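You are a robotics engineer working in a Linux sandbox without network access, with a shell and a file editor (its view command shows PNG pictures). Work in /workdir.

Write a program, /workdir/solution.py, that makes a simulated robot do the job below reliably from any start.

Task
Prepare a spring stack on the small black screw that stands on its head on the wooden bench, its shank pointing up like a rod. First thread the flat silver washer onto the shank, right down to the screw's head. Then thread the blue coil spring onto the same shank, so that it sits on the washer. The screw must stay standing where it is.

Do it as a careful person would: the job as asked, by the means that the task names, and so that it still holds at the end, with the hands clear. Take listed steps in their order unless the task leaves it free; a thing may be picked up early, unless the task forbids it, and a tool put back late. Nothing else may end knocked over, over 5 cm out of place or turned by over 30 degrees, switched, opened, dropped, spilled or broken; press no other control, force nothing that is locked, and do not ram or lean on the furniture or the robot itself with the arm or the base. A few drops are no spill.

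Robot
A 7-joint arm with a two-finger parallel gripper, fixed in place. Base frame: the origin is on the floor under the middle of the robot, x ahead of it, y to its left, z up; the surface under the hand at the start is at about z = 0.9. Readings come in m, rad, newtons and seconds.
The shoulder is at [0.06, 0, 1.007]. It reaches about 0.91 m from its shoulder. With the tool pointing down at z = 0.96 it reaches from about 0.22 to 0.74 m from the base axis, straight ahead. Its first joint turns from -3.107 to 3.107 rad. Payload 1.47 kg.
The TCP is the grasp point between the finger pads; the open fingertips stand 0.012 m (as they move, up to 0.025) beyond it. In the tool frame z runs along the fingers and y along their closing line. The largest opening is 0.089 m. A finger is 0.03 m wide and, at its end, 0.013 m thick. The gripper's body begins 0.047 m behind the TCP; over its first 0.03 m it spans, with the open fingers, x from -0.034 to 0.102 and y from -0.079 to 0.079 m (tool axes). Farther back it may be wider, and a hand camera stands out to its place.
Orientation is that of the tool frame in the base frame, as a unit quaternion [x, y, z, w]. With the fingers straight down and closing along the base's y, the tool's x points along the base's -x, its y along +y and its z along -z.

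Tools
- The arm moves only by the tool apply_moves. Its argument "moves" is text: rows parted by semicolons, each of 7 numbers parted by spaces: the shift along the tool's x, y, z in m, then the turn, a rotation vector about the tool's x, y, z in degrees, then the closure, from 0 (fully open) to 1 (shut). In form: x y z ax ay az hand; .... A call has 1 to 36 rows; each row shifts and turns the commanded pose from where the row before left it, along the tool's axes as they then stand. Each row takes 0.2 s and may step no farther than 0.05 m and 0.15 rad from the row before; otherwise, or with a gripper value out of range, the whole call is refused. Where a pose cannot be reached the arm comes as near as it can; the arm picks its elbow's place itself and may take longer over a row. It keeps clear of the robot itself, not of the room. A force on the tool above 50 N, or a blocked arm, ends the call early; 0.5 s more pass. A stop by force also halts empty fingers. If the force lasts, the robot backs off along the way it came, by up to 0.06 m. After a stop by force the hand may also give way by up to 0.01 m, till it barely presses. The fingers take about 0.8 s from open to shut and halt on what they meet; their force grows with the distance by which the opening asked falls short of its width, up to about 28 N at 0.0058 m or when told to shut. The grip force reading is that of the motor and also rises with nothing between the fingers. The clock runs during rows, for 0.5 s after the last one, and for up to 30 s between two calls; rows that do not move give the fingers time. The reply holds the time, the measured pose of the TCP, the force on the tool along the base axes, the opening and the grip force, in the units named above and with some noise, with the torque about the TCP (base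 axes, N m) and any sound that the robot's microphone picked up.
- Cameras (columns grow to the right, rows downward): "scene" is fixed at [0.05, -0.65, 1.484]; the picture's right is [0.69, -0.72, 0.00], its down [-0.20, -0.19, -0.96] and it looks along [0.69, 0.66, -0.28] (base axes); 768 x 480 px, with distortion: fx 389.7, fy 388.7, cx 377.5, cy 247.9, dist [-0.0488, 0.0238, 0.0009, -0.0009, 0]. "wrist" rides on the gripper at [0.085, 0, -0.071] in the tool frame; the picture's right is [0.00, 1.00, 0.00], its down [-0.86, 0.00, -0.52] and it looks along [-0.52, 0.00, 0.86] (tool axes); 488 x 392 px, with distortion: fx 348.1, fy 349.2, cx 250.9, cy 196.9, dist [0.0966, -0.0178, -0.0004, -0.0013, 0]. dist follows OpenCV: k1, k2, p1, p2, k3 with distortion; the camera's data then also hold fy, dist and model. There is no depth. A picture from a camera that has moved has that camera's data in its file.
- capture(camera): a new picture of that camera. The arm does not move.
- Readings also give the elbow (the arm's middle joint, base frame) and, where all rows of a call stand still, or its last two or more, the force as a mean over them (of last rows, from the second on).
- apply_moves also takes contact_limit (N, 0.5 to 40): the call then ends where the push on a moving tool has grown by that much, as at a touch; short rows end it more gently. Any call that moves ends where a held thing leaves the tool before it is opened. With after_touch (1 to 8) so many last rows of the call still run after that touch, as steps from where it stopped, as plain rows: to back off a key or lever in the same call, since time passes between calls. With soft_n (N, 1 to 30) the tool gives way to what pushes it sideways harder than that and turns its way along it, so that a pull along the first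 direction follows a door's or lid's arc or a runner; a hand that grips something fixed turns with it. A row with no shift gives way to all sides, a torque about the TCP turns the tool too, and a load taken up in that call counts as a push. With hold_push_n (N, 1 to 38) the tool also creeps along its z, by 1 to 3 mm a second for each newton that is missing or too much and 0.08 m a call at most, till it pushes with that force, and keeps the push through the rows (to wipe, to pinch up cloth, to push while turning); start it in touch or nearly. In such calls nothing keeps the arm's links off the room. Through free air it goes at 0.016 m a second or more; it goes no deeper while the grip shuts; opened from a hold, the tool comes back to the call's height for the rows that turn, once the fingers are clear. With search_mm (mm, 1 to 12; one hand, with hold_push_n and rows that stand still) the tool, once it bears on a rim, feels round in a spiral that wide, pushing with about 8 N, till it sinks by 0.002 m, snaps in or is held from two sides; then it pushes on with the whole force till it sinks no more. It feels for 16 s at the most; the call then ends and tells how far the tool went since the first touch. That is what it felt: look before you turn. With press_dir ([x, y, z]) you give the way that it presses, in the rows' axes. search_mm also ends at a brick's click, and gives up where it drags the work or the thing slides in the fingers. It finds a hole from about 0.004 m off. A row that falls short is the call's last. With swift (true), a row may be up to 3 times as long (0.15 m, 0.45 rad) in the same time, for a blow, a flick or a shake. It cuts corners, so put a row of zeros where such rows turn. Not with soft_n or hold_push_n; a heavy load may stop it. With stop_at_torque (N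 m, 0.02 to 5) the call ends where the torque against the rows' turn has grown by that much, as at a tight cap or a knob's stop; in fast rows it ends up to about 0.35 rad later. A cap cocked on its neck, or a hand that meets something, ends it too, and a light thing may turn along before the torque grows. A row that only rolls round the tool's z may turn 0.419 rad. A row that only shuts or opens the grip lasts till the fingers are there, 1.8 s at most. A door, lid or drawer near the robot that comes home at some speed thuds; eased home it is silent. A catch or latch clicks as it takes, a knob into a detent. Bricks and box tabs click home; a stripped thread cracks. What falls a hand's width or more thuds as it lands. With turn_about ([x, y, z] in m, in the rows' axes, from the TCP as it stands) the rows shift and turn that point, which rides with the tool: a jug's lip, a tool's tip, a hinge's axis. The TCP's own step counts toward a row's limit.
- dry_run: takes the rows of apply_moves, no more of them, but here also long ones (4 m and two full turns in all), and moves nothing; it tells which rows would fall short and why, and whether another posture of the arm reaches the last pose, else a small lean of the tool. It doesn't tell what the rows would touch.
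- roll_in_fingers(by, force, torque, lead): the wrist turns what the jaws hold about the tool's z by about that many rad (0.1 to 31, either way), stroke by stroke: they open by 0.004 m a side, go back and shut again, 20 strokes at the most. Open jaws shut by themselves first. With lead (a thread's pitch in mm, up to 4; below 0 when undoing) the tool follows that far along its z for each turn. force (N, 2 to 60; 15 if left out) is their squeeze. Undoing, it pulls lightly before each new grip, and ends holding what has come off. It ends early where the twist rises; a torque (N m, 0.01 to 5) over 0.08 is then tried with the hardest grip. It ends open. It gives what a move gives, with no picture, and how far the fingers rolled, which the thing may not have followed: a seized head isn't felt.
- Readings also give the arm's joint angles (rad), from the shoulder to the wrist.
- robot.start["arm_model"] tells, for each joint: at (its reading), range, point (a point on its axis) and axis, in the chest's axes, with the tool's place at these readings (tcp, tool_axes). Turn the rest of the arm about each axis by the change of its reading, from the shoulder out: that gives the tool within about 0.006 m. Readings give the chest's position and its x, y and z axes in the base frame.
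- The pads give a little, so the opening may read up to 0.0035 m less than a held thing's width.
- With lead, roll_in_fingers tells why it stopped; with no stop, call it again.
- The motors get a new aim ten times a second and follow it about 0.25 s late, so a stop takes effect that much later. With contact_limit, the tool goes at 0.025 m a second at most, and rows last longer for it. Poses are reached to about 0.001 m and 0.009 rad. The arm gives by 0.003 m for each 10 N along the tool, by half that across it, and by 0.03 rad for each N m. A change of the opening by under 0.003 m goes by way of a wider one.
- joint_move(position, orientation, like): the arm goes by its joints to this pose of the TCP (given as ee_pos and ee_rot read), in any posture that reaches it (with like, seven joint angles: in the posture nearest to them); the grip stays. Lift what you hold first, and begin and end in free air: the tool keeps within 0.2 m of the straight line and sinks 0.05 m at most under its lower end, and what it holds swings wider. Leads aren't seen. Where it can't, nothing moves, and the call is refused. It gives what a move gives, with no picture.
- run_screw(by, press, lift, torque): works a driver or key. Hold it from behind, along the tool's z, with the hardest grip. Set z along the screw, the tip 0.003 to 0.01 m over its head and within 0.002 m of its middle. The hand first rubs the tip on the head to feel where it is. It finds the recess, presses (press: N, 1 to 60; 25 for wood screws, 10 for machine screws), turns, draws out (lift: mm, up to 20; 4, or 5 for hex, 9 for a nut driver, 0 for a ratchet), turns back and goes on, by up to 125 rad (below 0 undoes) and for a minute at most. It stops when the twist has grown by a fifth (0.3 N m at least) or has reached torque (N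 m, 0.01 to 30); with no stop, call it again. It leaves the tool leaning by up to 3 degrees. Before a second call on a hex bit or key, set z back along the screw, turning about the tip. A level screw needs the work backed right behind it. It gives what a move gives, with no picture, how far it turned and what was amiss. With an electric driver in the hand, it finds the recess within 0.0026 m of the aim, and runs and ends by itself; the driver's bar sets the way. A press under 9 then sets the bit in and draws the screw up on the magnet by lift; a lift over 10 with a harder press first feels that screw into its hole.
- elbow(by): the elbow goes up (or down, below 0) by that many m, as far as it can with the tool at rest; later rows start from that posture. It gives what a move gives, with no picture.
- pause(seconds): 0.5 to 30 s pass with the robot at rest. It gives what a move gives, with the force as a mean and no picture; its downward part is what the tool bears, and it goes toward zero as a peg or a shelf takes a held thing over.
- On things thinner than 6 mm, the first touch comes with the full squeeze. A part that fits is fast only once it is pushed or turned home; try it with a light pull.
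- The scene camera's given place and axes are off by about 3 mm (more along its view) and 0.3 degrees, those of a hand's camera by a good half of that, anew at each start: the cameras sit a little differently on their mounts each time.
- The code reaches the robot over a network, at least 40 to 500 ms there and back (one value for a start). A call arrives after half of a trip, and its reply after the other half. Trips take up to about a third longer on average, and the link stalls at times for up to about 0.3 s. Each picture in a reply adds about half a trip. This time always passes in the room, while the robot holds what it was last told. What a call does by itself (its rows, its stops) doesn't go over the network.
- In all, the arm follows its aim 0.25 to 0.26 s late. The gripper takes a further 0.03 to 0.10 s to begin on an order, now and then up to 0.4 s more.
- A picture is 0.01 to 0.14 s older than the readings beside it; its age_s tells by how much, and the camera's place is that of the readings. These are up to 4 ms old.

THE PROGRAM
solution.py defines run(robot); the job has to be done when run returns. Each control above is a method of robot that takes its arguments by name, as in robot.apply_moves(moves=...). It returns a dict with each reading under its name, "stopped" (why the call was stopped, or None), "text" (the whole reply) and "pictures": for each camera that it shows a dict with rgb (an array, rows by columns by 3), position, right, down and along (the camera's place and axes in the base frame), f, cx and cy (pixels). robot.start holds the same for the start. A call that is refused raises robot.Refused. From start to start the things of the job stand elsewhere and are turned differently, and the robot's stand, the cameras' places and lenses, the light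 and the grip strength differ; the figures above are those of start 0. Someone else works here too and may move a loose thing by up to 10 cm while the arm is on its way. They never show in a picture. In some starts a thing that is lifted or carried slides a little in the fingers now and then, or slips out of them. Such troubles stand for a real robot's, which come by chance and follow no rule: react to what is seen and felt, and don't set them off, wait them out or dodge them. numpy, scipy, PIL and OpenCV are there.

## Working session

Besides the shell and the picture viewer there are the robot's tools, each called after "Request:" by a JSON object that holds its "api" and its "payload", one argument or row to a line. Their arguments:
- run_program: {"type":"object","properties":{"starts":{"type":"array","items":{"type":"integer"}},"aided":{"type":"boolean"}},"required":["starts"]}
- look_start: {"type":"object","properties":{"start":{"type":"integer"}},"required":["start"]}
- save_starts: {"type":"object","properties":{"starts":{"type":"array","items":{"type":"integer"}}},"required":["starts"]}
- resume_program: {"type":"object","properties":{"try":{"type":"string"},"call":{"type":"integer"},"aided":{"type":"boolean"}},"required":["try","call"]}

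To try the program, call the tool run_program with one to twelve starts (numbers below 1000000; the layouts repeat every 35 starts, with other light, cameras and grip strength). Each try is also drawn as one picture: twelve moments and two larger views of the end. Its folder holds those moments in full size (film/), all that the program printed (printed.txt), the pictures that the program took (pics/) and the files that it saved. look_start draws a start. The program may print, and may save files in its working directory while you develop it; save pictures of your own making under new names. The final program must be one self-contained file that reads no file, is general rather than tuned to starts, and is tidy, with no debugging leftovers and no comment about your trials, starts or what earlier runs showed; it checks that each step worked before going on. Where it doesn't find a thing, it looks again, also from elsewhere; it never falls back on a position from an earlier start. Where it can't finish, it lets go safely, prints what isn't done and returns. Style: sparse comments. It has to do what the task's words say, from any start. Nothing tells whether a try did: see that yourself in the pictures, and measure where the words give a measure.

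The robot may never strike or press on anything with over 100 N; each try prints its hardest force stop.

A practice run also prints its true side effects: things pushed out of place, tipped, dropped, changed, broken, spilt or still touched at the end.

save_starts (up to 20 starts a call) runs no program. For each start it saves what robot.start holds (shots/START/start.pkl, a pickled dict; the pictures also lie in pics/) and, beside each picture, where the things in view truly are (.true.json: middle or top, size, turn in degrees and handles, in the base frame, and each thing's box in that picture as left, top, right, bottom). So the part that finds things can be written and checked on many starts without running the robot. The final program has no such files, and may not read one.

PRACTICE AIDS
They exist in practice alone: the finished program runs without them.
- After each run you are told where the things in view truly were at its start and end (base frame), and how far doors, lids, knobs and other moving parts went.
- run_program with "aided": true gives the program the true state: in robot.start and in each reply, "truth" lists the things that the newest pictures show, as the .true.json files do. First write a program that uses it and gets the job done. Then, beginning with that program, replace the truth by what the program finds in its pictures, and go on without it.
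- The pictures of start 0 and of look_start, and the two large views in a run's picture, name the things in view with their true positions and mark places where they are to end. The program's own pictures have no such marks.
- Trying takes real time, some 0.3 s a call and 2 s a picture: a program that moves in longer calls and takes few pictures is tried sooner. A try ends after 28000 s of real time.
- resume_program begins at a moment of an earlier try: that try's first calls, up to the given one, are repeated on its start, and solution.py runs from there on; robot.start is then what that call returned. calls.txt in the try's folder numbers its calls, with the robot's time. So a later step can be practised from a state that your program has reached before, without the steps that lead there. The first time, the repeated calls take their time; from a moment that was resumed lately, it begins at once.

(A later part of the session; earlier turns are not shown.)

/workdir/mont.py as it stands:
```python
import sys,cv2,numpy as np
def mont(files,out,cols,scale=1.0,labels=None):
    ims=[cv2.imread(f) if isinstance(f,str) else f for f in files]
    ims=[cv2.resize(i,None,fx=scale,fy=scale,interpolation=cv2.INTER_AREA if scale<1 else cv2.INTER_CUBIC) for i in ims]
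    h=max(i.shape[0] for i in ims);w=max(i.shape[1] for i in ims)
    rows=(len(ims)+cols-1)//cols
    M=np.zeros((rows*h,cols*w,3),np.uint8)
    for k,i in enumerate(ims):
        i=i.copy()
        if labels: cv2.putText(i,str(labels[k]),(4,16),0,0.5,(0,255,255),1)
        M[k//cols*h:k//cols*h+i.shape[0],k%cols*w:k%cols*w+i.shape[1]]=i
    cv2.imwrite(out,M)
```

View /workdir/v/w0.png

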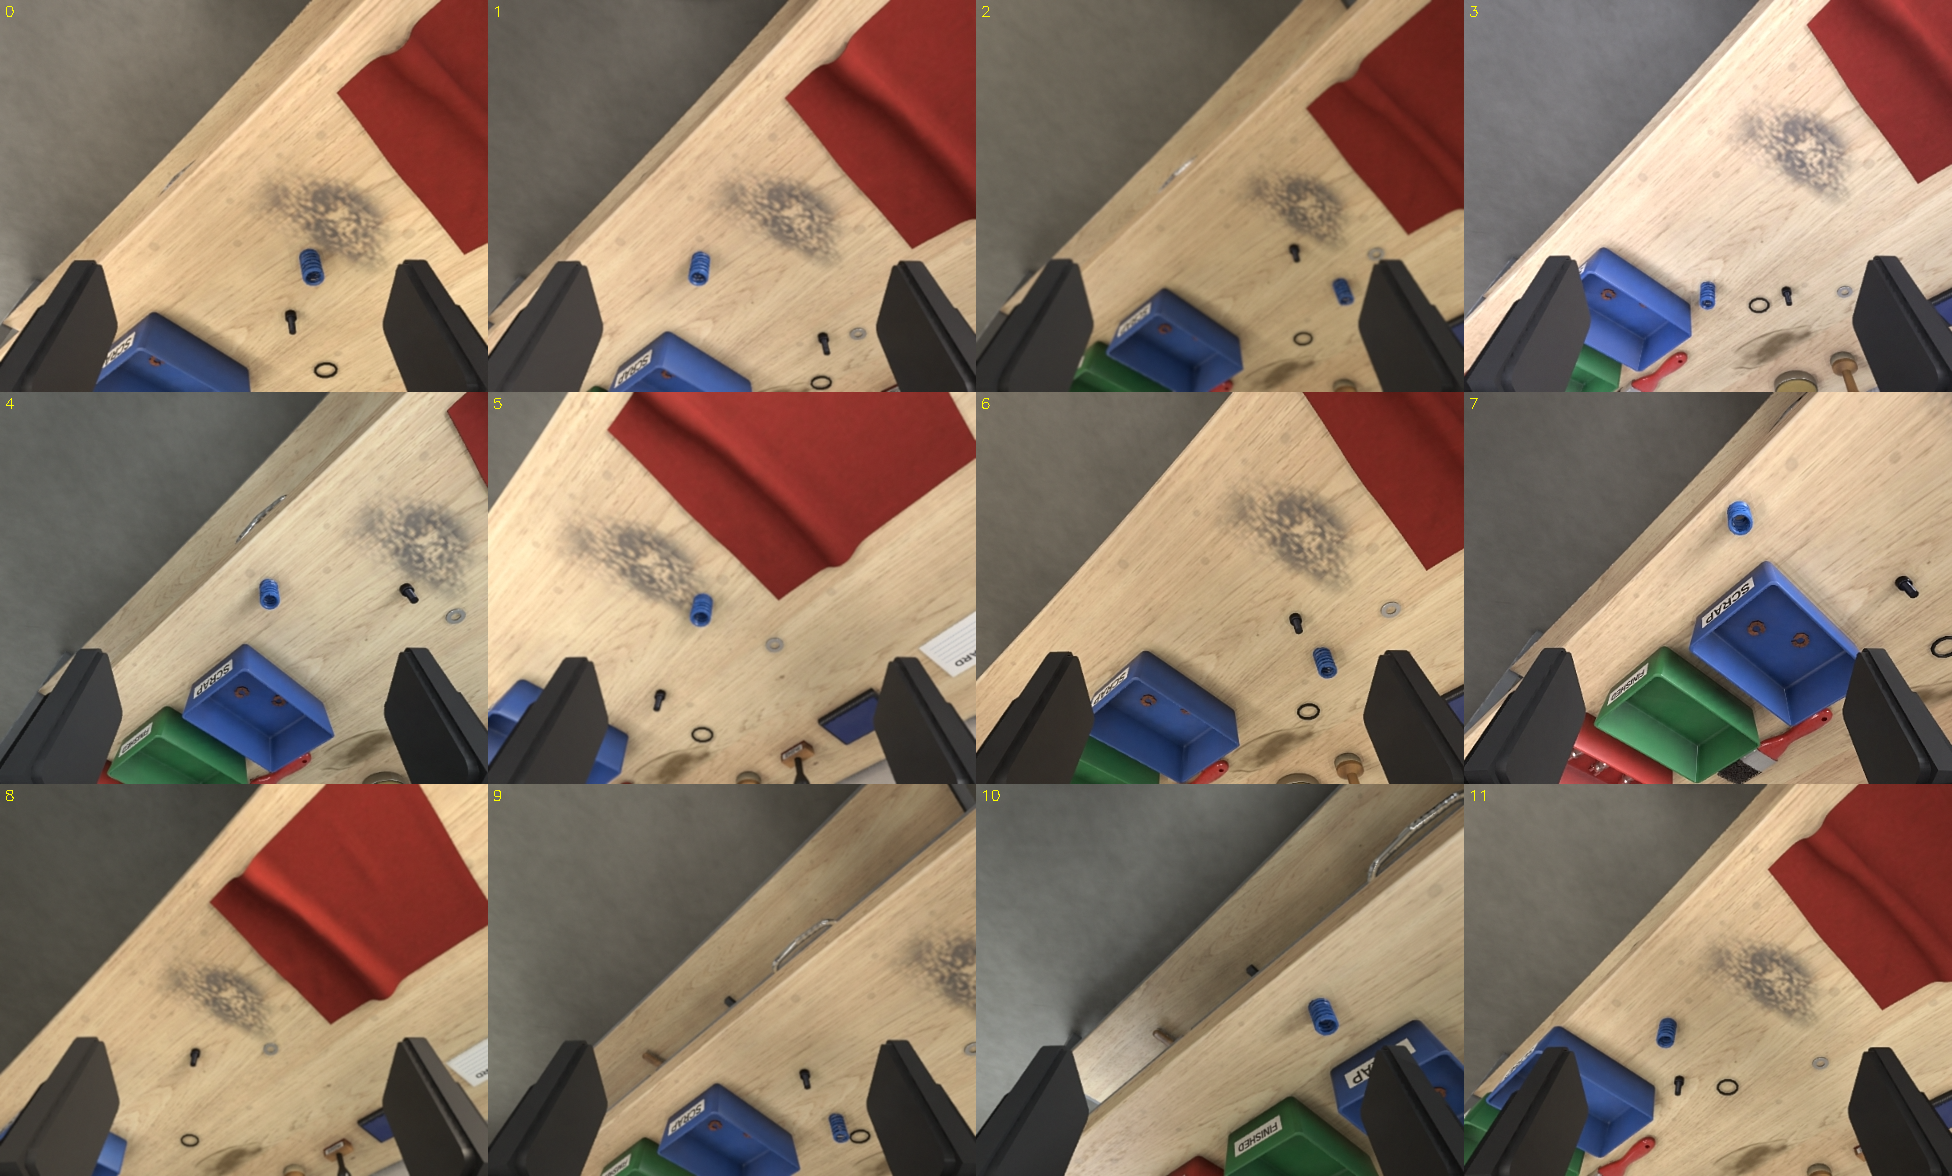

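View /workdir/v/s0.png

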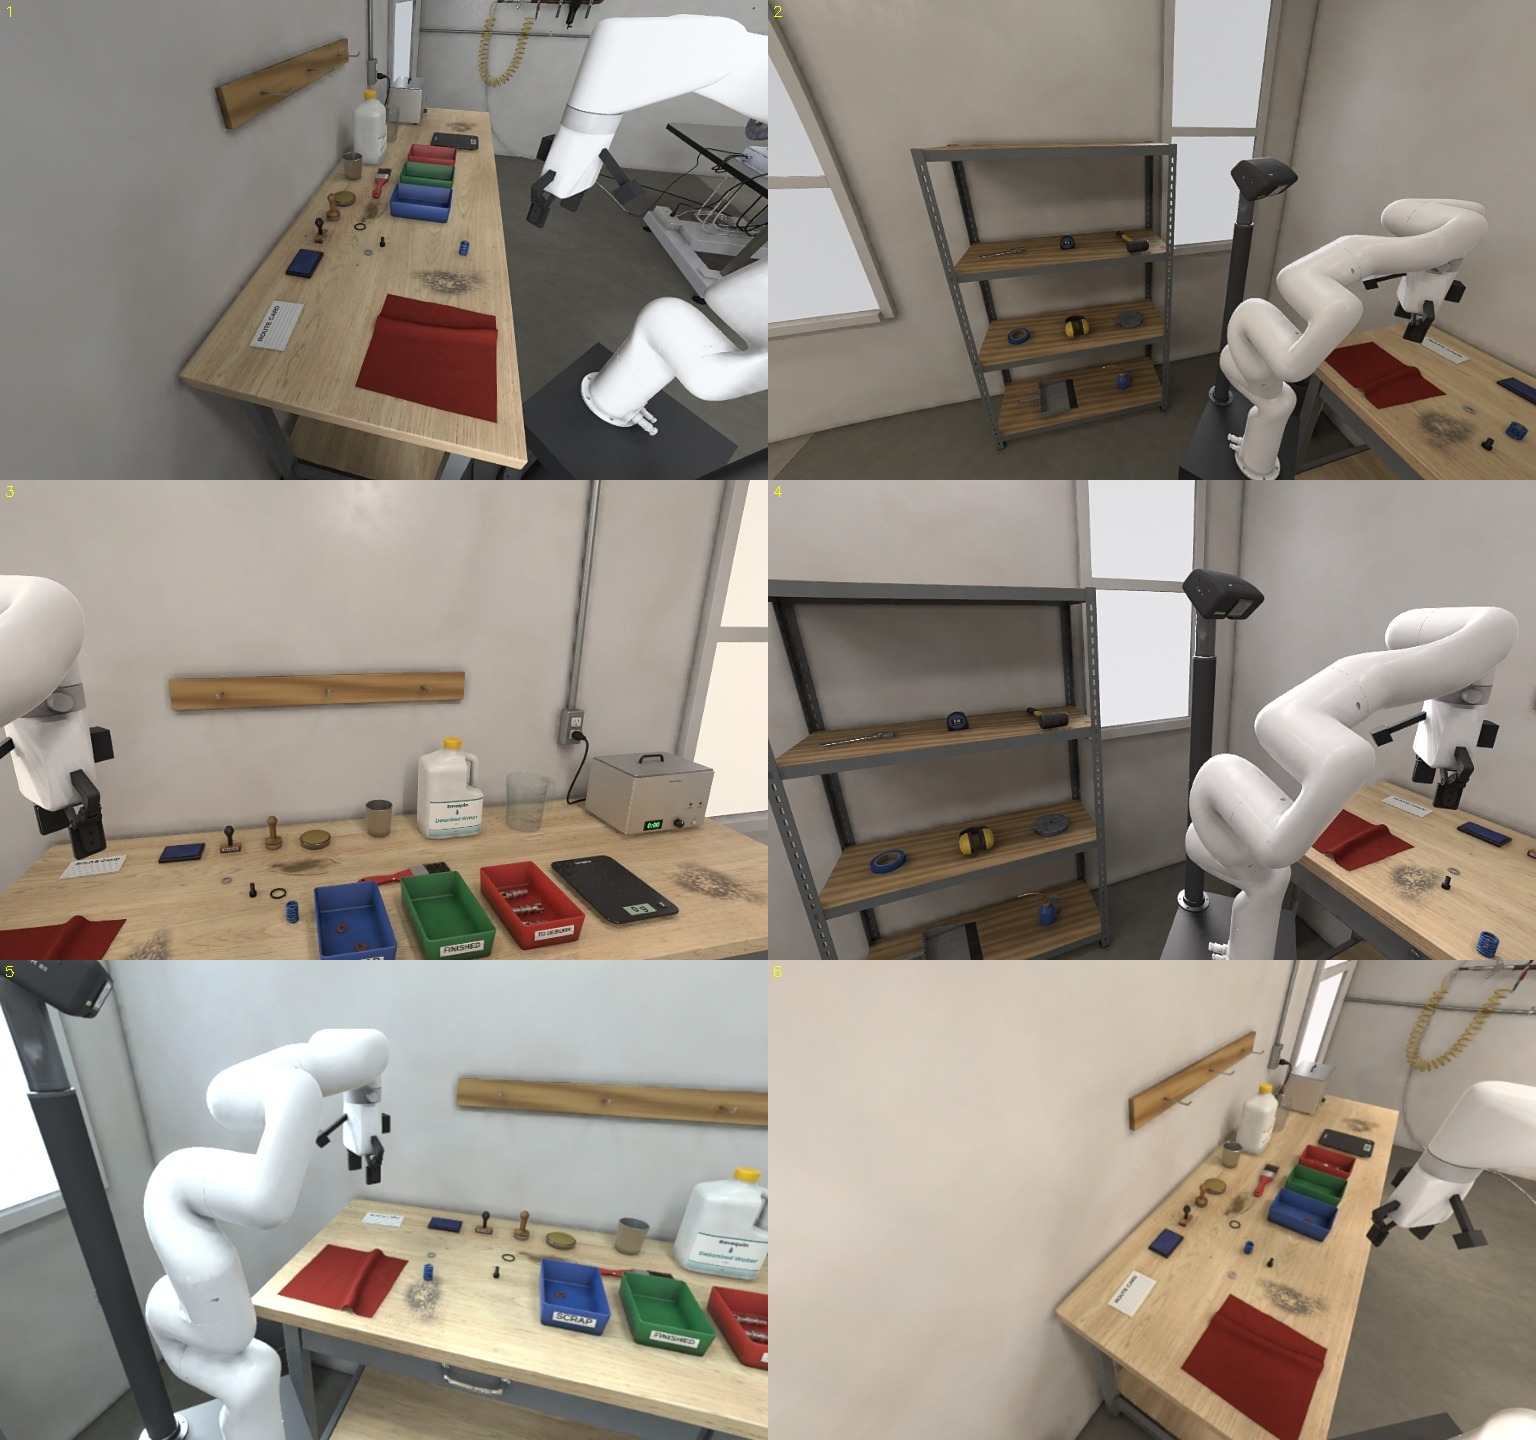

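```bash
cd /workdir; python3 -c "
from mont import *
mont([f'shots/{s}/pics/000_wrist.png' for s in range(12,35)],'v/w1.png',5,0.8,list(range(12,35)))
"
python3 -c "
import json,numpy as np
for s in range(35):
    t={x['name']:np.array(x['centre'][:2]) for x in json.load(open(f'shots/{s}/pics/000_scene.true.json'))['things']}
    u={x['name']:np.array(x['centre'][:2]) for x in json.load(open(f'shots/{s}/pics/000_wrist.true.json'))['things']}
    t.update(u)
    w,c,p=t['washer'],t['cap screw'],t['die spring']
    n=np.linalg.norm
    print(s,'r',[round(n(x),3) for x in (w,c,p)],'ws %.3f wp %.3f sp %.3f'%(n(w-c),n(w-p),n(c-p)), set(t)-{'washer','cap screw','die spring'})
"
```

```text
0 r [np.float64(0.592), np.float64(0.616), np.float64(0.526)] ws 0.156 wp 0.120 sp 0.100 {'red shop rag'}
1 r [np.float64(0.722), np.float64(0.707), np.float64(0.517)] ws 0.051 wp 0.267 sp 0.229 {'red shop rag'}
2 r [np.float64(0.661), np.float64(0.596), np.float64(0.694)] ws 0.125 wp 0.075 sp 0.108 {'red shop rag'}
3 r [np.float64(0.77), np.float64(0.743), np.float64(0.72)] ws 0.094 wp 0.221 sp 0.127 {'red shop rag'}
4 r [np.float64(0.593), np.float64(0.52), np.float64(0.47)] ws 0.086 wp 0.257 sp 0.178 set()
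5 r [np.float64(0.674), np.float64(0.705), np.float64(0.573)] ws 0.185 wp 0.115 sp 0.174 {'red shop rag'}
6 r [np.float64(0.635), np.float64(0.597), np.float64(0.668)] ws 0.121 wp 0.107 sp 0.073 {'red shop rag'}
7 r [np.float64(0.711), np.float64(0.604), np.float64(0.497)] ws 0.184 wp 0.396 sp 0.213 {'green parts bin', 'blue parts bin', 'cracked rusty washer'}
8 r [np.float64(0.665), np.float64(0.634), np.float64(0.689)] ws 0.119 wp 0.288 sp 0.174 {'red shop rag'}
9 r [np.float64(0.68), np.float64(0.689), np.float64(0.794)] ws 0.237 wp 0.229 sp 0.119 set()
10 r [np.float64(0.642), np.float64(0.588), np.float64(0.581)] ws 0.126 wp 0.518 sp 0.392 {'blue parts bin'}
11 r [np.float64(0.655), np.float64(0.632), np.float64(0.522)] ws 0.220 wp 0.238 sp 0.109 {'red shop rag'}
12 r [np.float64(0.677), np.float64(0.656), np.float64(0.749)] ws 0.081 wp 0.082 sp 0.103 set()
13 r [np.float64(0.732), np.float64(0.703), np.float64(0.681)] ws 0.219 wp 0.132 sp 0.093 {'blue parts bin', 'cracked rusty washer'}
14 r [np.float64(0.636), np.float64(0.646), np.float64(0.57)] ws 0.059 wp 0.295 sp 0.248 set()
15 r [np.float64(0.632), np.float64(0.609), np.float64(0.395)] ws 0.141 wp 0.262 sp 0.214 set()
16 r [np.float64(0.621), np.float64(0.562), np.float64(0.52)] ws 0.119 wp 0.165 sp 0.051 {'red shop rag'}
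17 r [np.float64(0.678), np.float64(0.617), np.float64(0.536)] ws 0.173 wp 0.149 sp 0.128 {'blue parts bin', 'red shop rag'}
18 r [np.float64(0.695), np.float64(0.607), np.float64(0.705)] ws 0.170 wp 0.161 sp 0.097 {'blue parts bin', 'cracked rusty washer'}
19 r [np.float64(0.704), np.float64(0.599), np.float64(0.546)] ws 0.228 wp 0.231 sp 0.058 {'red shop rag'}
20 r [np.float64(0.554), np.float64(0.549), np.float64(0.57)] ws 0.107 wp 0.314 sp 0.208 {'red shop rag'}
21 r [np.float64(0.674), np.float64(0.596), np.float64(0.594)] ws 0.136 wp 0.080 sp 0.106 {'red shop rag'}
22 r [np.float64(0.645), np.float64(0.507), np.float64(0.368)] ws 0.158 wp 0.284 sp 0.139 {'blue parts bin', 'cracked rusty washer'}
23 r [np.float64(0.631), np.float64(0.677), np.float64(0.347)] ws 0.216 wp 0.303 sp 0.333 {'blue ink pad', 'o-ring', 'red shop rag', 'route card'}
24 r [np.float64(0.593), np.float64(0.618), np.float64(0.53)] ws 0.131 wp 0.088 sp 0.106 {'blue parts bin'}
25 r [np.float64(0.608), np.float64(0.645), np.float64(0.389)] ws 0.118 wp 0.233 sp 0.307 {'red shop rag'}
26 r [np.float64(0.604), np.float64(0.585), np.float64(0.487)] ws 0.138 wp 0.136 sp 0.113 {'green parts bin', 'blue parts bin', 'cracked rusty washer'}
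27 r [np.float64(0.619), np.float64(0.578), np.float64(0.645)] ws 0.057 wp 0.183 sp 0.151 {'blue parts bin', 'cracked rusty washer'}
28 r [np.float64(0.589), np.float64(0.581), np.float64(0.553)] ws 0.161 wp 0.120 sp 0.051 set()
29 r [np.float64(0.541), np.float64(0.527), np.float64(0.331)] ws 0.088 wp 0.282 sp 0.229 {'blue parts bin', 'cracked rusty washer'}
30 r [np.float64(0.733), np.float64(0.681), np.float64(0.546)] ws 0.187 wp 0.202 sp 0.266 {'blue parts bin', 'cracked rusty washer'}
31 r [np.float64(0.678), np.float64(0.62), np.float64(0.606)] ws 0.115 wp 0.175 sp 0.060 {'blue parts bin', 'red shop rag', 'cracked rusty washer'}
32 r [np.float64(0.587), np.float64(0.605), np.float64(0.537)] ws 0.146 wp 0.076 sp 0.105 {'red shop rag'}
33 r [np.float64(0.674), np.float64(0.595), np.float64(0.361)] ws 0.179 wp 0.368 sp 0.243 {'red shop rag'}
34 r [np.float64(0.737), np.float64(0.577), np.float64(0.548)] ws 0.233 wp 0.286 sp 0.053 {'blue parts bin', 'cracked rusty washer'}
```

View /workdir/v/w1.png

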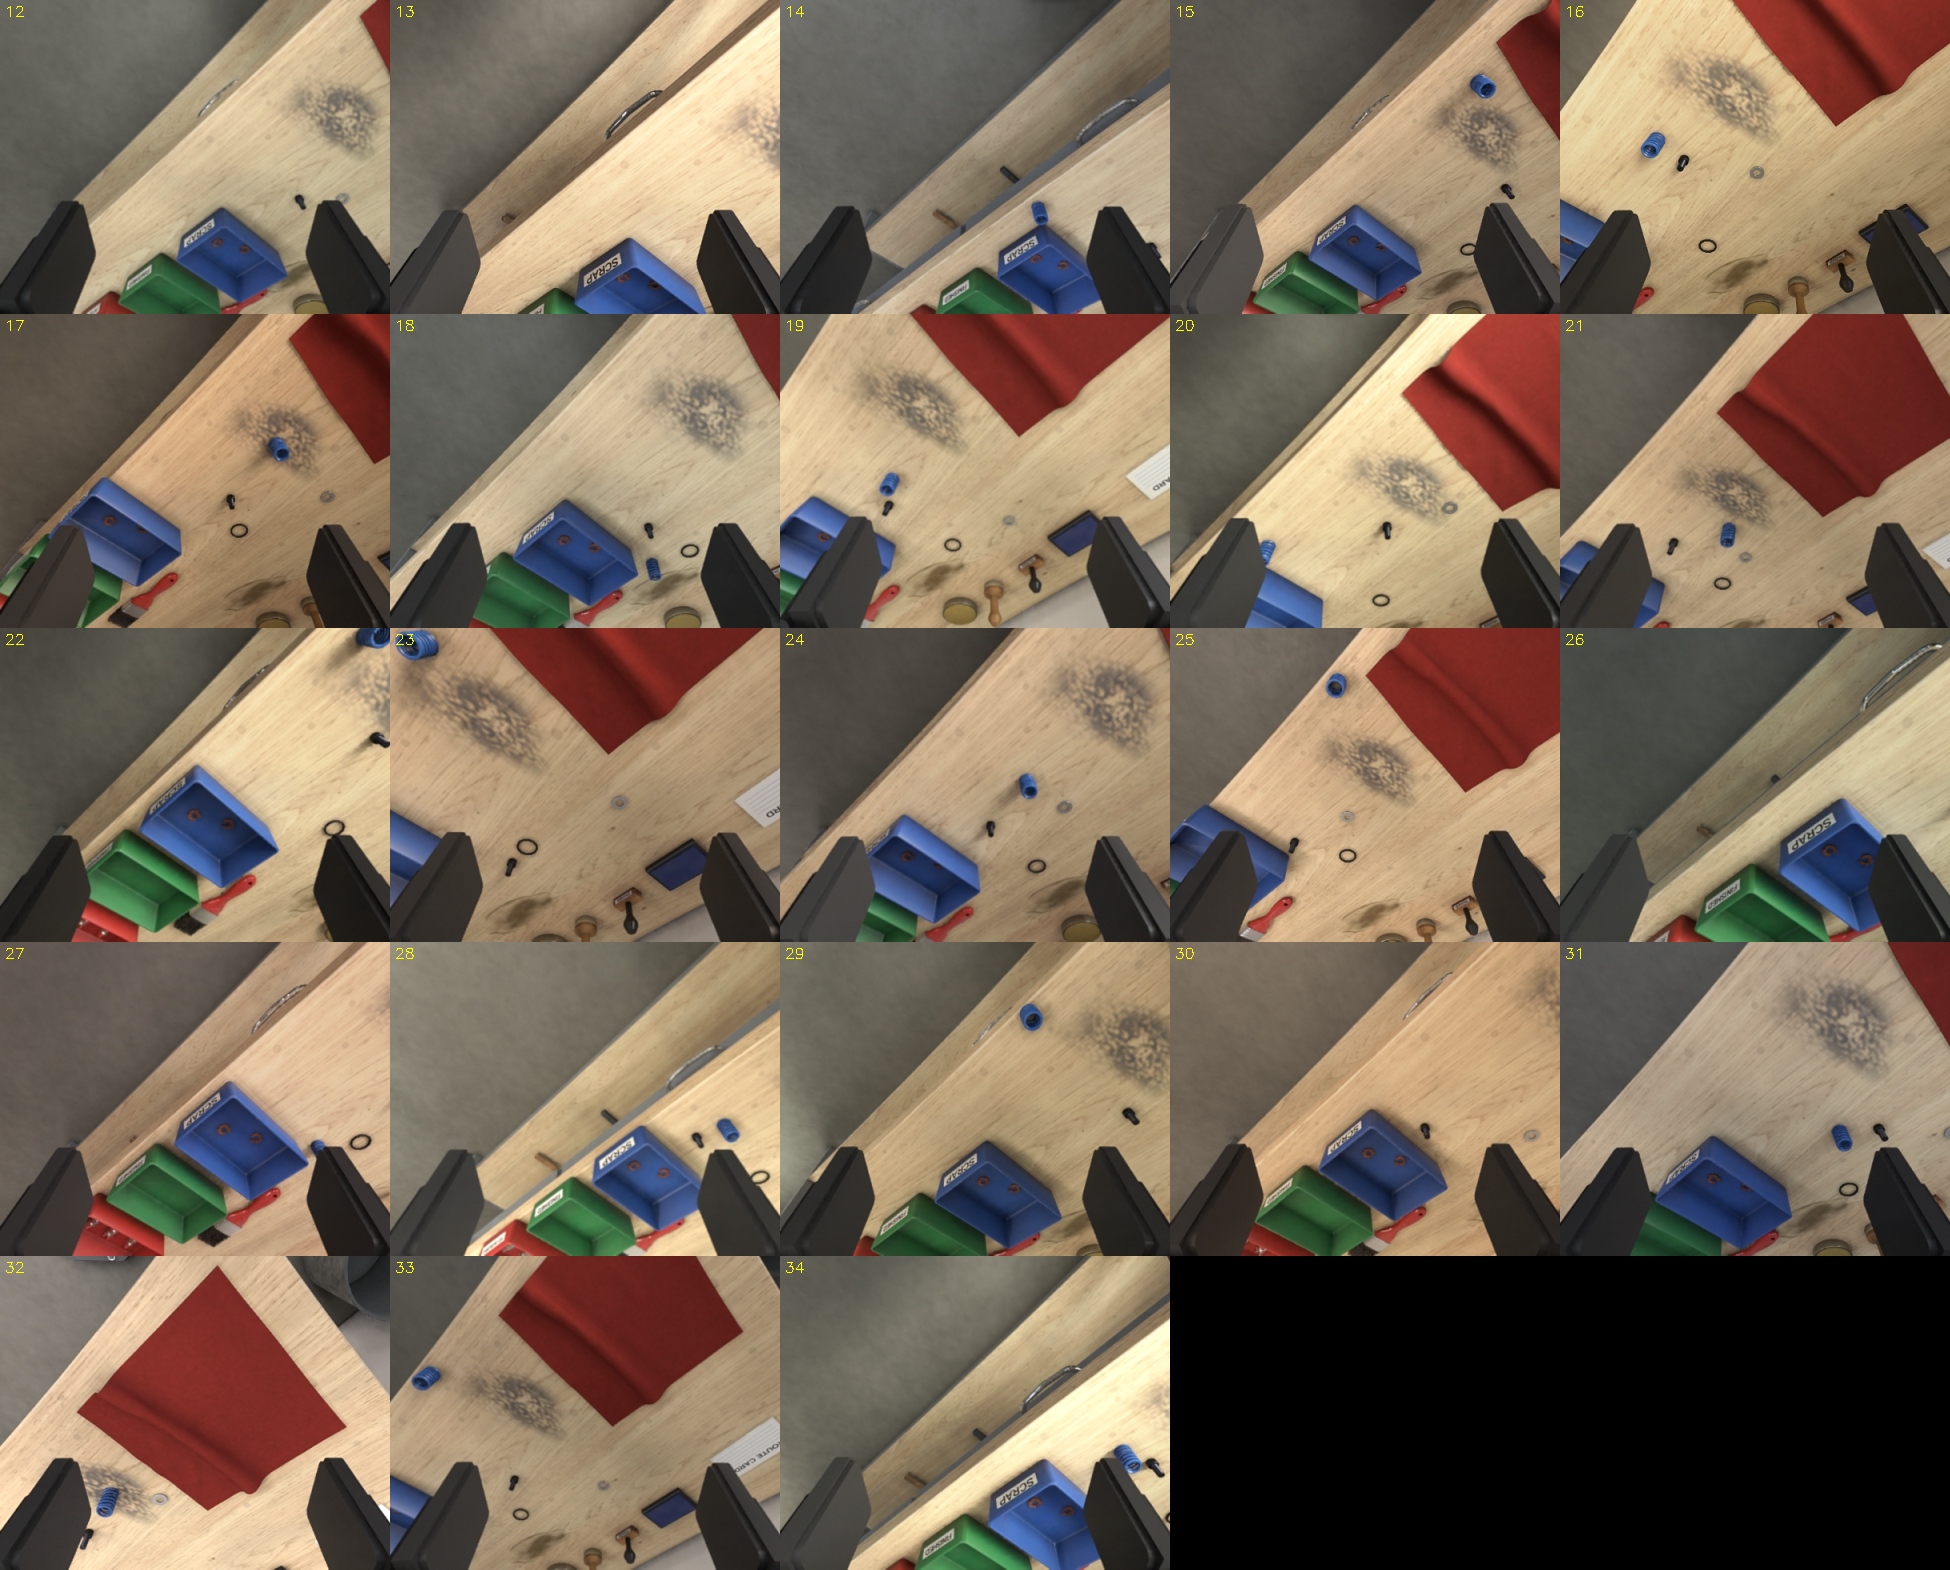

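```bash
cd /workdir; cat > base.py <<'E'
import numpy as np, pickle, time
from scipy.spatial.transform import Rotation as Rot
DOWN = np.diag([-1.0, 1.0, -1.0])
def frame(yaw, lean=0.0):
    return Rot.from_euler('z', yaw).as_matrix() @ Rot.from_euler('y', -lean).as_matrix() @ DOWN
class Arm:
    def __init__(s, robot):
        s.r = robot; s.take(robot.start); s.p = s.mp.copy(); s.R = s.mR.copy(); s.g = 0.0; s.log=[]
    def take(s, rep):
        s.rep = rep; s.mp = np.array(rep['ee_pos'], float); s.mR = Rot.from_quat(rep['ee_rot']).as_matrix()
    def rows(s, p, R, g, step=0.04, turn=0.14):
        rv = Rot.from_matrix(s.R.T @ R).as_rotvec()
        n = max(1, int(np.ceil(max(np.linalg.norm(p - s.p) / step, np.linalg.norm(rv) / turn))))
        out = []; Rc = s.R
        for k in range(n):
            d = Rc.T @ (p - s.p) / n
            out.append(' '.join('%.5f' % v for v in [*d, *np.degrees(rv / n), g]))
            Rc = Rc @ Rot.from_rotvec(rv / n).as_matrix()
        return out
    def go(s, p=None, R=None, g=None, step=0.04, hold=0, **kw):
        p = s.p if p is None else np.array(p, float); R = s.R if R is None else R; g = s.g if g is None else g
        rows = s.rows(p, R, g, step) + ['0 0 0 0 0 0 %.4f' % g] * hold
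        for i in range(0, len(rows), 36):
            rep = s.r.apply_moves(moves='; '.join(rows[i:i + 36]), **kw)
        s.take(rep); s.p, s.R, s.g = p, R, g
        print('go', np.round(p, 4), 'err mm', np.round((s.mp - p) * 1e3, 2), 'rot mrad', np.round(Rot.from_matrix(s.mR @ R.T).as_rotvec() * 1e3, 1), 'w', rep['width'], 'gf', rep['grasp_force'], 'F', rep['force'], 't', rep['clock'], rep['stopped'])
        return rep
    def shot(s, cam='wrist', tag=''):
        rep = s.r.capture(camera=cam)
        s.log.append((tag, rep)); return rep
E
cat base.py > solution.py; cat >> solution.py <<'E'
def run(robot):
    a = Arm(robot)
    print(robot.start.keys()); print(robot.start['truth'])
    tr = robot.start['truth']
    T = {t['name']: np.array(t['centre']) for t in (tr['things'] if isinstance(tr, dict) else tr)}
    rep = a.go([0.45, 0.2, 1.2], frame(0.4))
    print(rep['text']); print(rep.keys(), rep.get('pictures', {}).keys())
    rep = a.shot(tag='survey'); print(rep['text']); print(rep.keys())
    for name in ('cap screw', 'washer', 'die spring'):
        for yaw, h in ((0.3, 1.02), (0.3, 0.97), (1.3, 0.97), (-0.7, 0.97)):
            a.go([*T[name][:2], h], frame(yaw)); a.shot(tag=name)
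    a.go([0.55, 0.08, 0.98], frame(0.3))
    for g in (0, 0.3, 0.5, 0.6, 0.65, 0.7, 0.73, 0.8, 1.0):
        a.go([0.53, 0.08, 0.935], frame(-0.7), g=g, hold=4)
        rep = a.go([0.53, 0.08, 0.905], step=0.001, contact_limit=2)
        print(rep['text'])
        a.p = a.mp.copy()
        a.go([0.53, 0.08, 0.935])
        if g in (0.7,1.0): a.shot(tag='grip')
    a.go([0.55, 0.08, 1.0], frame(0))
    for r in (0.72, 0.74, 0.76, 0.78, 0.8, 0.82):
        for z in (0.92, 0.98):
            rep = robot.dry_run(moves='; '.join(a.rows(np.array([r, 0, z]), frame(0), 0, step=1)))
            print(r, z, rep['text'] if isinstance(rep, dict) else rep)
    pickle.dump(a.log, open('log.pkl', 'wb'))
E
```

```text
(no output)
```

Request:
{"api": "run_program", "payload": {
  "starts": [0],
  "aided": true
}}

```text
start 0: the program ran to its end; ended at 108 s after 69 calls; force stops 0; side effects: none; picture: runs/003_start0/film.png
truly, at the start (base frame, m): washer middle [0.52, 0.284, 0.901], turned 135.0 degrees; cap screw middle [0.598, 0.149, 0.915], turned 33.0 degrees; die spring middle [0.499, 0.166, 0.919], turned 138.0 degrees; red shop rag middle [0.318, 0.346, 0.903]
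truly, at the end (base frame, m): washer middle [0.52, 0.284, 0.901], turned 135.0 degrees; cap screw middle [0.598, 0.149, 0.915], turned 33.0 degrees; die spring middle [0.499, 0.166, 0.919], turned 138.0 degrees; blue parts bin middle [0.695, -0.012, 0.93], turned -45.0 degrees; cracked rusty washer middle [0.706, 0.02, 0.905], turned -95.0 degrees; left finishing bench drawer middle [0.577, 0.123, 0.778], slid to 0.0 (shut 0.0, open 0.415); green parts bin middle [0.822, -0.139, 0.93], turned -45.0 degrees; red shop rag middle [0.318, 0.346, 0.903]; paint brush middle [0.921, 0.002, 0.908], turned -42.0 degrees; felt oil dauber middle [0.863, 0.311, 0.943], turned -135.0 degrees; felt oil pad middle [0.94, 0.234, 0.91], turned -135.0 degrees; blue ink pad middle [0.7, 0.474, 0.906], turned -45.0 degrees
truly, parts that move: left finishing bench drawer slides from 0 (shut) to 415 (open) mm: 0 at the start, 0 to 0 on the way, 0 at the end
, [0.0, 1.0, 0.0], [0.0, 0.0, 1.0]]
stopped in row 13: the force on the tool changed by as much as was asked; the commanded pose now lies on the row's line, as far along as the tool got
go [0.53  0.08  0.935] err mm [-0.6 -0.6 -0.8] rot mrad [  -2.6   -1.2 -389.4] w 0.0185 gf 0.0 F [0.2, -0.7, 0.0] t 96.2 None
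go [0.53  0.08  0.935] err mm [-0.5 -0.6 -1. ] rot mrad [  -2.6   -1.2 -389.4] w 0.0001 gf 22.8 F [-0.1, 0.0, 0.0] t 98.4 None
go [0.53  0.08  0.905] err mm [-0.6  0.1 19.5] rot mrad [  -2.6   -1.2 -389.4] w 0.0001 gf 22.9 F [-0.8, -0.3, 0.7] t 101.5 stopped in row 12: the force on the tool changed by as much as was asked; the commanded pose now lies on the row's line, as far along as the tool got
clock: 101.5
ee_pos: [0.5294, 0.0801, 0.9245]
ee_rot: [0.518, 0.855, -0.001, 0.001]
force: [-0.8, -0.3, 0.7]
ft_torque: [0.03, 0.0, 0.01]
width: 0.0001
grasp_force: 22.9
joint angles: [2.194, -1.611, -1.119, 1.967, -1.429, 2.004, -1.012]
elbow: [0.2699, -0.2112, 1.018]
joints allow a turn about the tool's z of: [4.189, -1.92]
chest position: [0.0, -0.0002, 1.0069]
chest axes: [[1.0, 0.0, 0.0], [0.0, 1.0, 0.0], [0.0, 0.0, 1.0]]
stopped in row 12: the force on the tool changed by as much as was asked; the commanded pose now lies on the row's line, as far along as the tool got
go [0.53  0.08  0.935] err mm [ 0.4 -0.5 -0.3] rot mrad [  -2.6   -1.2 -389.4] w 0.0001 gf 22.8 F [-0.2, 0.0, -0.6] t 102.5 None
go [0.55 0.08 1.  ] err mm [-1.1 -8.4 -1.4] rot mrad [   4.     2.  -388.5] w 0.0001 gf 22.4 F [0.7, 0.1, -0.1] t 104.8 None
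0.72 0.92 every row is in reach
0.72 0.98 every row is in reach
0.74 0.92 every row is in reach
0.74 0.98 every row is in reach
0.76 0.92 every row is in reach
0.76 0.98 every row is in reach
0.78 0.92 every row is in reach
0.78 0.98 every row is in reach
0.8 0.92 every row is in reach
0.8 0.98 would fall short: row 1 (row 1: the arm is stretched; short by 0.014 m and 0.0 rad; no clear posture reaches the last pose from here; it does with the tool turned by [0.105, -0.244, 0.0] rad about the base axes)
0.82 0.92 would fall short: row 1 (row 1: the arm is stretched; short by 0.016 m and 0.0 rad; no clear posture reaches the last pose from here; it does with the tool turned by [0.105, -0.244, 0.0] rad about the base axes)
0.82 0.98 would fall short: row 1 (row 1: the arm is stretched; short by 0.037 m and 0.0 rad; no clear posture reaches the last pose from here; it does with the tool turned by [0.209, -0.489, 0.0] rad about the base axes)
```

```bash
cd /workdir; ls runs/003_start0 runs/003_start0/pics; cut -c1-260 runs/003_start0/printed.txt | grep -v -E "^(chest|ft_torque|elbow|joints allow|grasp_force|stopped in)" | head -130; head -20 runs/003_start0/calls.txt | cut -c1-200
```

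```text
runs/003_start0:
calls.txt
film
film.png
log.pkl
pics
printed.txt
solution.py

runs/003_start0/pics:
000_scene.json
000_scene.png
000_wrist.json
000_wrist.png
002_wrist.json
002_wrist.png
005_wrist.json
005_wrist.png
007_wrist.json
007_wrist.png
009_wrist.json
009_wrist.png
012_wrist.json
012_wrist.png
015_wrist.json
015_wrist.png
017_wrist.json
017_wrist.png
019_wrist.json
019_wrist.png
022_wrist.json
022_wrist.png
024_wrist.json
024_wrist.png
026_wrist.json
026_wrist.png
029_wrist.json
029_wrist.png
031_wrist.json
031_wrist.png
058_wrist.json
058_wrist.png
071_wrist.json
071_wrist.png
dict_keys(['stopped', 'text', 'clock', 'ee_pos', 'ee_rot', 'force', 'ft_torque', 'width', 'grasp_force', 'joint angles', 'elbow', 'chest position', 'chest axes', 'truth', 'pictures', 'arm_model'])
[{'name': 'washer', 'centre': [0.52, 0.284, 0.901], 'size': [0.024, 0.024, 0.003], 'yaw': 135.0, 'tilt': 0, 'foot_top_z': [0.9, 0.903]}, {'name': 'cap screw', 'centre': [0.598, 0.149, 0.915], 'size': [0.016, 0.016, 0.03], 'yaw': 33.0, 'tilt': 0, 'foot_top_z': 
go [0.45 0.2  1.2 ] err mm [-0.1  0.9  2. ] rot mrad [-1.6 -2.4  2.6] w 0.0888 gf 0.0 F [-0.2, 0.2, 0.0] t 1.9 None
clock: 1.9
ee_pos: [0.4499, 0.2009, 1.202]
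ee_rot: [-0.2, 0.98, -0.001, 0.001]
force: [-0.2, 0.2, 0.0]
width: 0.0888
joint angles: [1.342, -0.047, -0.831, 1.393, -0.037, 1.78, -3.04]
dict_keys(['stopped', 'text', 'clock', 'ee_pos', 'ee_rot', 'force', 'ft_torque', 'width', 'grasp_force', 'joint angles', 'elbow', "joints allow a turn about the tool's z of", 'chest position', 'chest axes', 'truth', 'pictures']) dict_keys([])
taken
dict_keys(['stopped', 'text', 'taken', 'truth', 'pictures'])
go [0.598 0.149 1.02 ] err mm [ 0.8 -0.2  2. ] rot mrad [4.  0.6 1. ] w 0.0888 gf 0.0 F [-0.4, -0.2, 0.1] t 5.4 None
go [0.598 0.149 0.97 ] err mm [ 0.3 -1.1  0.8] rot mrad [ 4.3 -1.4  1. ] w 0.0888 gf 0.1 F [-0.6, 0.7, 0.0] t 7.8 None
go [0.598 0.149 0.97 ] err mm [-1.   0.   0.3] rot mrad [   3.7   -4.8 -386.1] w 0.0888 gf 0.1 F [-0.1, 0.1, 0.0] t 10.5 None
go [0.598 0.149 0.97 ] err mm [-1.4  0.4  0.7] rot mrad [   1.2   -2.6 -386.7] w 0.0888 gf 0.1 F [0.1, -1.3, -0.1] t 14.7 None
go [0.52  0.284 1.02 ] err mm [53.1 19.6 -0.5] rot mrad [   1.4    4.3 -388. ] w 0.0888 gf 0.0 F [-0.1, 0.9, 0.0] t 17.7 None
go [0.52  0.284 0.97 ] err mm [54.2 20.2  0.7] rot mrad [   1.7    2.3 -388. ] w 0.0888 gf 0.1 F [-0.2, 0.3, 0.5] t 19.4 None
go [0.52  0.284 0.97 ] err mm [54.7 20.1 -0.2] rot mrad [  -1.2    1.6 -386.1] w 0.0888 gf 0.0 F [-0.1, 0.5, -0.2] t 22.2 None
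go [0.52  0.284 0.97 ] err mm [54.5 20.3 -0.7] rot mrad [  -0.7   -1.9 -389.4] w 0.0888 gf 0.1 F [0.2, 0.5, 0.3] t 26.4 None
go [0.499 0.166 1.02 ] err mm [10.7 36.7 -1.5] rot mrad [   2.9   -5.7 -388. ] w 0.0888 gf 0.1 F [-0.3, 0.6, -0.3] t 29.3 None
go [0.499 0.166 0.97 ] err mm [10.7 38.8 -1.4] rot mrad [  -1.1   -6.3 -390. ] w 0.0888 gf 0.0 F [0.5, 0.1, 0.2] t 30.9 None
go [0.499 0.166 0.97 ] err mm [12.1 36.6 -1.7] rot mrad [   2.8   -0.4 -387. ] w 0.0888 gf 0.1 F [-0.2, -0.1, 0.1] t 33.7 None
go [0.499 0.166 0.97 ] err mm [11.3 36.6 -1.4] rot mrad [  -0.7   -1.9 -389.4] w 0.0888 gf 0.1 F [0.6, -0.1, -0.4] t 38.0 None
go [0.55 0.08 0.98] err mm [-23.9  24.1  -1.2] rot mrad [   4.6   -3.4 -384. ] w 0.0888 gf 0.0 F [-0.1, 0.3, -0.2] t 40.8 None
go [0.53  0.08  0.935] err mm [-23.8  30.7  -1.7] rot mrad [  -5.2   -2.4 -389.4] w 0.0888 gf 0.1 F [-0.1, 0.1, -1.0] t 44.0 None
go [0.53  0.08  0.905] err mm [-22.8  31.2   7.4] rot mrad [  -5.2   -2.4 -389.4] w 0.0888 gf 0.4 F [0.3, 0.2, 0.4] t 49.5 stopped in row 24: the force on the tool changed by as much as was asked; the commanded pose now lies on the row's line, as far along as 
clock: 49.5
ee_pos: [0.5072, 0.1112, 0.9124]
ee_rot: [0.518, 0.855, -0.002, 0.002]
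force: [0.3, 0.2, 0.4]
width: 0.0888
joint angles: [2.257, -1.703, -1.091, 2.04, -1.475, 2.061, -0.909]
go [0.53  0.08  0.935] err mm [-14.6  -6.3  -0.4] rot mrad [  -2.6   -1.2 -386.7] w 0.0888 gf 0.2 F [0.8, 0.0, -0.1] t 50.7 None
go [0.53  0.08  0.935] err mm [-14.5  -6.2  -0.6] rot mrad [  -3.3   -3.1 -389.4] w 0.062 gf 0.0 F [-0.4, 0.2, -0.3] t 52.9 None
go [0.53  0.08  0.905] err mm [-13.6  -6.6  15.9] rot mrad [  -0.7   -1.9 -389.4] w 0.062 gf 0.1 F [-0.3, 0.0, 0.5] t 57.0 stopped in row 17: the force on the tool changed by as much as was asked; the commanded pose now lies on the row's line, as far along as 
clock: 57.0
ee_pos: [0.5164, 0.0734, 0.9209]
ee_rot: [0.518, 0.855, 0.0, 0.001]
force: [-0.3, 0.0, 0.5]
width: 0.062
joint angles: [2.187, -1.698, -1.07, 2.021, -1.468, 2.077, -0.993]
go [0.53  0.08  0.935] err mm [ 0.9 -5.4  0.1] rot mrad [  -1.9    0.7 -386.7] w 0.062 gf 0.2 F [-0.3, 0.7, -0.3] t 58.0 None
go [0.53  0.08  0.935] err mm [ 0.9 -5.7  0.2] rot mrad [  -0.7   -1.9 -389.4] w 0.0446 gf 0.1 F [0.8, 0.0, -0.3] t 60.2 None
go [0.53  0.08  0.905] err mm [ 1.2 -5.6 18.7] rot mrad [  -0.7   -1.9 -389.4] w 0.0446 gf 0.1 F [-0.2, -0.5, 0.4] t 63.7 stopped in row 13: the force on the tool changed by as much as was asked; the commanded pose now lies on the row's line, as far along as t
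clock: 63.7
ee_pos: [0.5312, 0.0744, 0.9237]
ee_rot: [0.518, 0.855, 0.0, 0.001]
force: [-0.2, -0.5, 0.4]
width: 0.0446
joint angles: [2.213, -1.669, -1.082, 1.963, -1.473, 2.059, -1.019]
go [0.53  0.08  0.935] err mm [2.4 1.1 0.3] rot mrad [  -0.7   -1.9 -389.4] w 0.0446 gf 0.0 F [0.0, -0.3, -0.3] t 64.7 None
go [0.53  0.08  0.935] err mm [2.5 0.9 0.1] rot mrad [  -0.7   -1.9 -389.4] w 0.036 gf 0.1 F [-0.4, 0.9, -0.7] t 66.7 None
go [0.53  0.08  0.905] err mm [ 2.8  0.1 19.5] rot mrad [  -0.7   -1.9 -389.4] w 0.036 gf 0.1 F [-0.8, 0.7, -0.5] t 69.8 stopped in row 12: the force on the tool changed by as much as was asked; the commanded pose now lies on the row's line, as far along as th
clock: 69.8
ee_pos: [0.5328, 0.0801, 0.9245]
ee_rot: [0.518, 0.855, 0.0, 0.001]
force: [-0.8, 0.7, -0.5]
width: 0.036
joint angles: [2.224, -1.653, -1.091, 1.953, -1.464, 2.047, -1.014]
go [0.53  0.08  0.935] err mm [-1.2  0.9  0.4] rot mrad [  -1.4   -3.8 -389.4] w 0.036 gf 0.1 F [-0.6, 0.0, -0.3] t 70.8 None
go [0.53  0.08  0.935] err mm [-1.2  0.9  0.4] rot mrad [  -0.7   -1.9 -389.4] w 0.0307 gf 0.0 F [0.0, 0.2, 0.9] t 72.8 None
go [0.53  0.08  0.905] err mm [-0.4  1.4 20. ] rot mrad [  -0.7   -1.9 -389.4] w 0.0307 gf 0.1 F [-0.3, -0.8, 0.0] t 76.1 stopped in row 12: the force on the tool changed by as much as was asked; the commanded pose now lies on the row's line, as far along as t
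clock: 76.1
ee_pos: [0.5296, 0.0814, 0.925]
ee_rot: [0.518, 0.855, 0.0, 0.001]
force: [-0.3, -0.8, 0.0]
width: 0.0307
joint angles: [2.215, -1.644, -1.094, 1.963, -1.454, 2.039, -1.005]
go [0.53  0.08  0.935] err mm [-0.7  0.7 -0.5] rot mrad [  -0.7   -1.9 -389.4] w 0.0307 gf 0.0 F [0.4, -0.2, 0.1] t 77.1 None
go [0.53  0.08  0.935] err mm [-0.6  0.6 -0.5] rot mrad [  -0.7   -1.9 -389.4] w 0.0268 gf 0.1 F [-0.3, 0.3, -0.4] t 79.1 None
go [0.53  0.08  0.905] err mm [-0.5  0.6 20.2] rot mrad [  -0.7   -1.9 -389.4] w 0.0268 gf 0.0 F [-0.4, -0.4, -0.1] t 82.5 stopped in row 13: the force on the tool changed by as much as was asked; the commanded pose now lies on the row's line, as far along as 
clock: 82.5
ee_pos: [0.5295, 0.0806, 0.9252]
ee_rot: [0.518, 0.855, 0.0, 0.001]
force: [-0.4, -0.4, -0.1]
width: 0.0268
joint angles: [2.21, -1.635, -1.101, 1.963, -1.447, 2.03, -1.009]
go [0.53  0.08  0.935] err mm [-0.3 -0.9 -0.2] rot mrad [  -0.7   -1.9 -389.4] w 0.0268 gf 0.1 F [0.1, -0.2, -0.9] t 83.5 None
go [0.53  0.08  0.935] err mm [-0.3 -0.8  0. ] rot mrad [  -0.7   -1.9 -389.4] w 0.024 gf 0.1 F [-0.5, 0.2, 0.8] t 85.7 None
go [0.53  0.08  0.905] err mm [-0.1 -0.9 20.3] rot mrad [  -0.7   -1.9 -389.4] w 0.024 gf 0.0 F [-1.1, -0.3, 0.4] t 88.8 stopped in row 12: the force on the tool changed by as much as was asked; the commanded pose now lies on the row's line, as far along as th
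clock: 88.8
ee_pos: [0.5299, 0.0791, 0.9253]
ee_rot: [0.518, 0.855, 0.0, 0.001]
force: [-1.1, -0.3, 0.4]
width: 0.024
joint angles: [2.203, -1.627, -1.107, 1.963, -1.44, 2.021, -1.012]
go [0.53  0.08  0.935] err mm [ 0.3 -0.2  0.3] rot mrad [  -2.6   -1.2 -389.4] w 0.024 gf 0.0 F [0.4, 0.7, 0.5] t 89.8 None
go [0.53  0.08  0.935] err mm [ 0.2 -0.6  0.2] rot mrad [  -2.6   -1.2 -389.4] w 0.0185 gf 0.1 F [0.2, 0.6, 0.6] t 91.8 None
go [0.53  0.08  0.905] err mm [ 0.6  0.1 20.4] rot mrad [  -0.7   -1.9 -389.4] w 0.0185 gf 0.0 F [0.1, -0.4, -0.4] t 95.2 stopped in row 13: the force on the tool changed by as much as was asked; the commanded pose now lies on the row's line, as far along as t
clock: 95.2
ee_pos: [0.5306, 0.0801, 0.9254]
ee_rot: [0.518, 0.855, 0.0, 0.001]
force: [0.1, -0.4, -0.4]
width: 0.0185
joint angles: [2.201, -1.616, -1.114, 1.96, -1.435, 2.012, -1.012]
go [0.53  0.08  0.935] err mm [-0.6 -0.6 -0.8] rot mrad [  -2.6   -1.2 -389.4] w 0.0185 gf 0.0 F [0.2, -0.7, 0.0] t 96.2 None
go [0.53  0.08  0.935] err mm [-0.5 -0.6 -1. ] rot mrad [  -2.6   -1.2 -389.4] w 0.0001 gf 22.8 F [-0.1, 0.0, 0.0] t 98.4 None
go [0.53  0.08  0.905] err mm [-0.6  0.1 19.5] rot mrad [  -2.6   -1.2 -389.4] w 0.0001 gf 22.9 F [-0.8, -0.3, 0.7] t 101.5 stopped in row 12: the force on the tool changed by as much as was asked; the commanded pose now lies on the row's line, as far along as
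clock: 101.5
ee_pos: [0.5294, 0.0801, 0.9245]
ee_rot: [0.518, 0.855, -0.001, 0.001]
force: [-0.8, -0.3, 0.7]
width: 0.0001
joint angles: [2.194, -1.611, -1.119, 1.967, -1.429, 2.004, -1.012]
go [0.53  0.08  0.935] err mm [ 0.4 -0.5 -0.3] rot mrad [  -2.6   -1.2 -389.4] w 0.0001 gf 22.8 F [-0.2, 0.0, -0.6] t 102.5 None
go [0.55 0.08 1.  ] err mm [-1.1 -8.4 -1.4] rot mrad [   4.     2.  -388.5] w 0.0001 gf 22.4 F [0.7, 0.1, -0.1] t 104.8 None
0.72 0.92 every row is in reach
0.72 0.98 every row is in reach
0.74 0.92 every row is in reach
0.74 0.98 every row is in reach
0.76 0.92 every row is in reach
0.76 0.98 every row is in reach
0.78 0.92 every row is in reach
0.78 0.98 every row is in reach
0.8 0.92 every row is in reach
0.8 0.98 would fall short: row 1 (row 1: the arm is stretched; short by 0.014 m and 0.0 rad; no clear posture reaches the last pose from here; it does with the tool turned by [0.105, -0.244, 0.0] rad about the base axes)
0.82 0.92 would fall short: row 1 (row 1: the arm is stretched; short by 0.016 m and 0.0 rad; no clear posture reaches the last pose from here; it does with the tool turned by [0.105, -0.244, 0.0] rad about the base axes)
0.82 0.98 would fall short: row 1 (row 1: the arm is stretched; short by 0.037 m and 0.0 rad; no clear posture reaches the last pose from here; it does with the tool turned by [0.209, -0.489, 0.0] rad about the base axes)
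1 1.9 s apply_moves
2 2.2 s capture
3 5.4 s apply_moves
4 5.7 s capture
5 7.8 s apply_moves
6 8.1 s capture
7 10.5 s apply_moves
8 10.8 s capture
9 14.7 s apply_moves
10 15.0 s capture
11 17.7 s apply_moves
12 18.0 s capture
13 19.4 s apply_moves
14 19.7 s capture
15 22.2 s apply_moves
16 22.5 s capture
17 26.4 s apply_moves
18 26.7 s capture
19 29.3 s apply_moves
20 29.6 s capture
```

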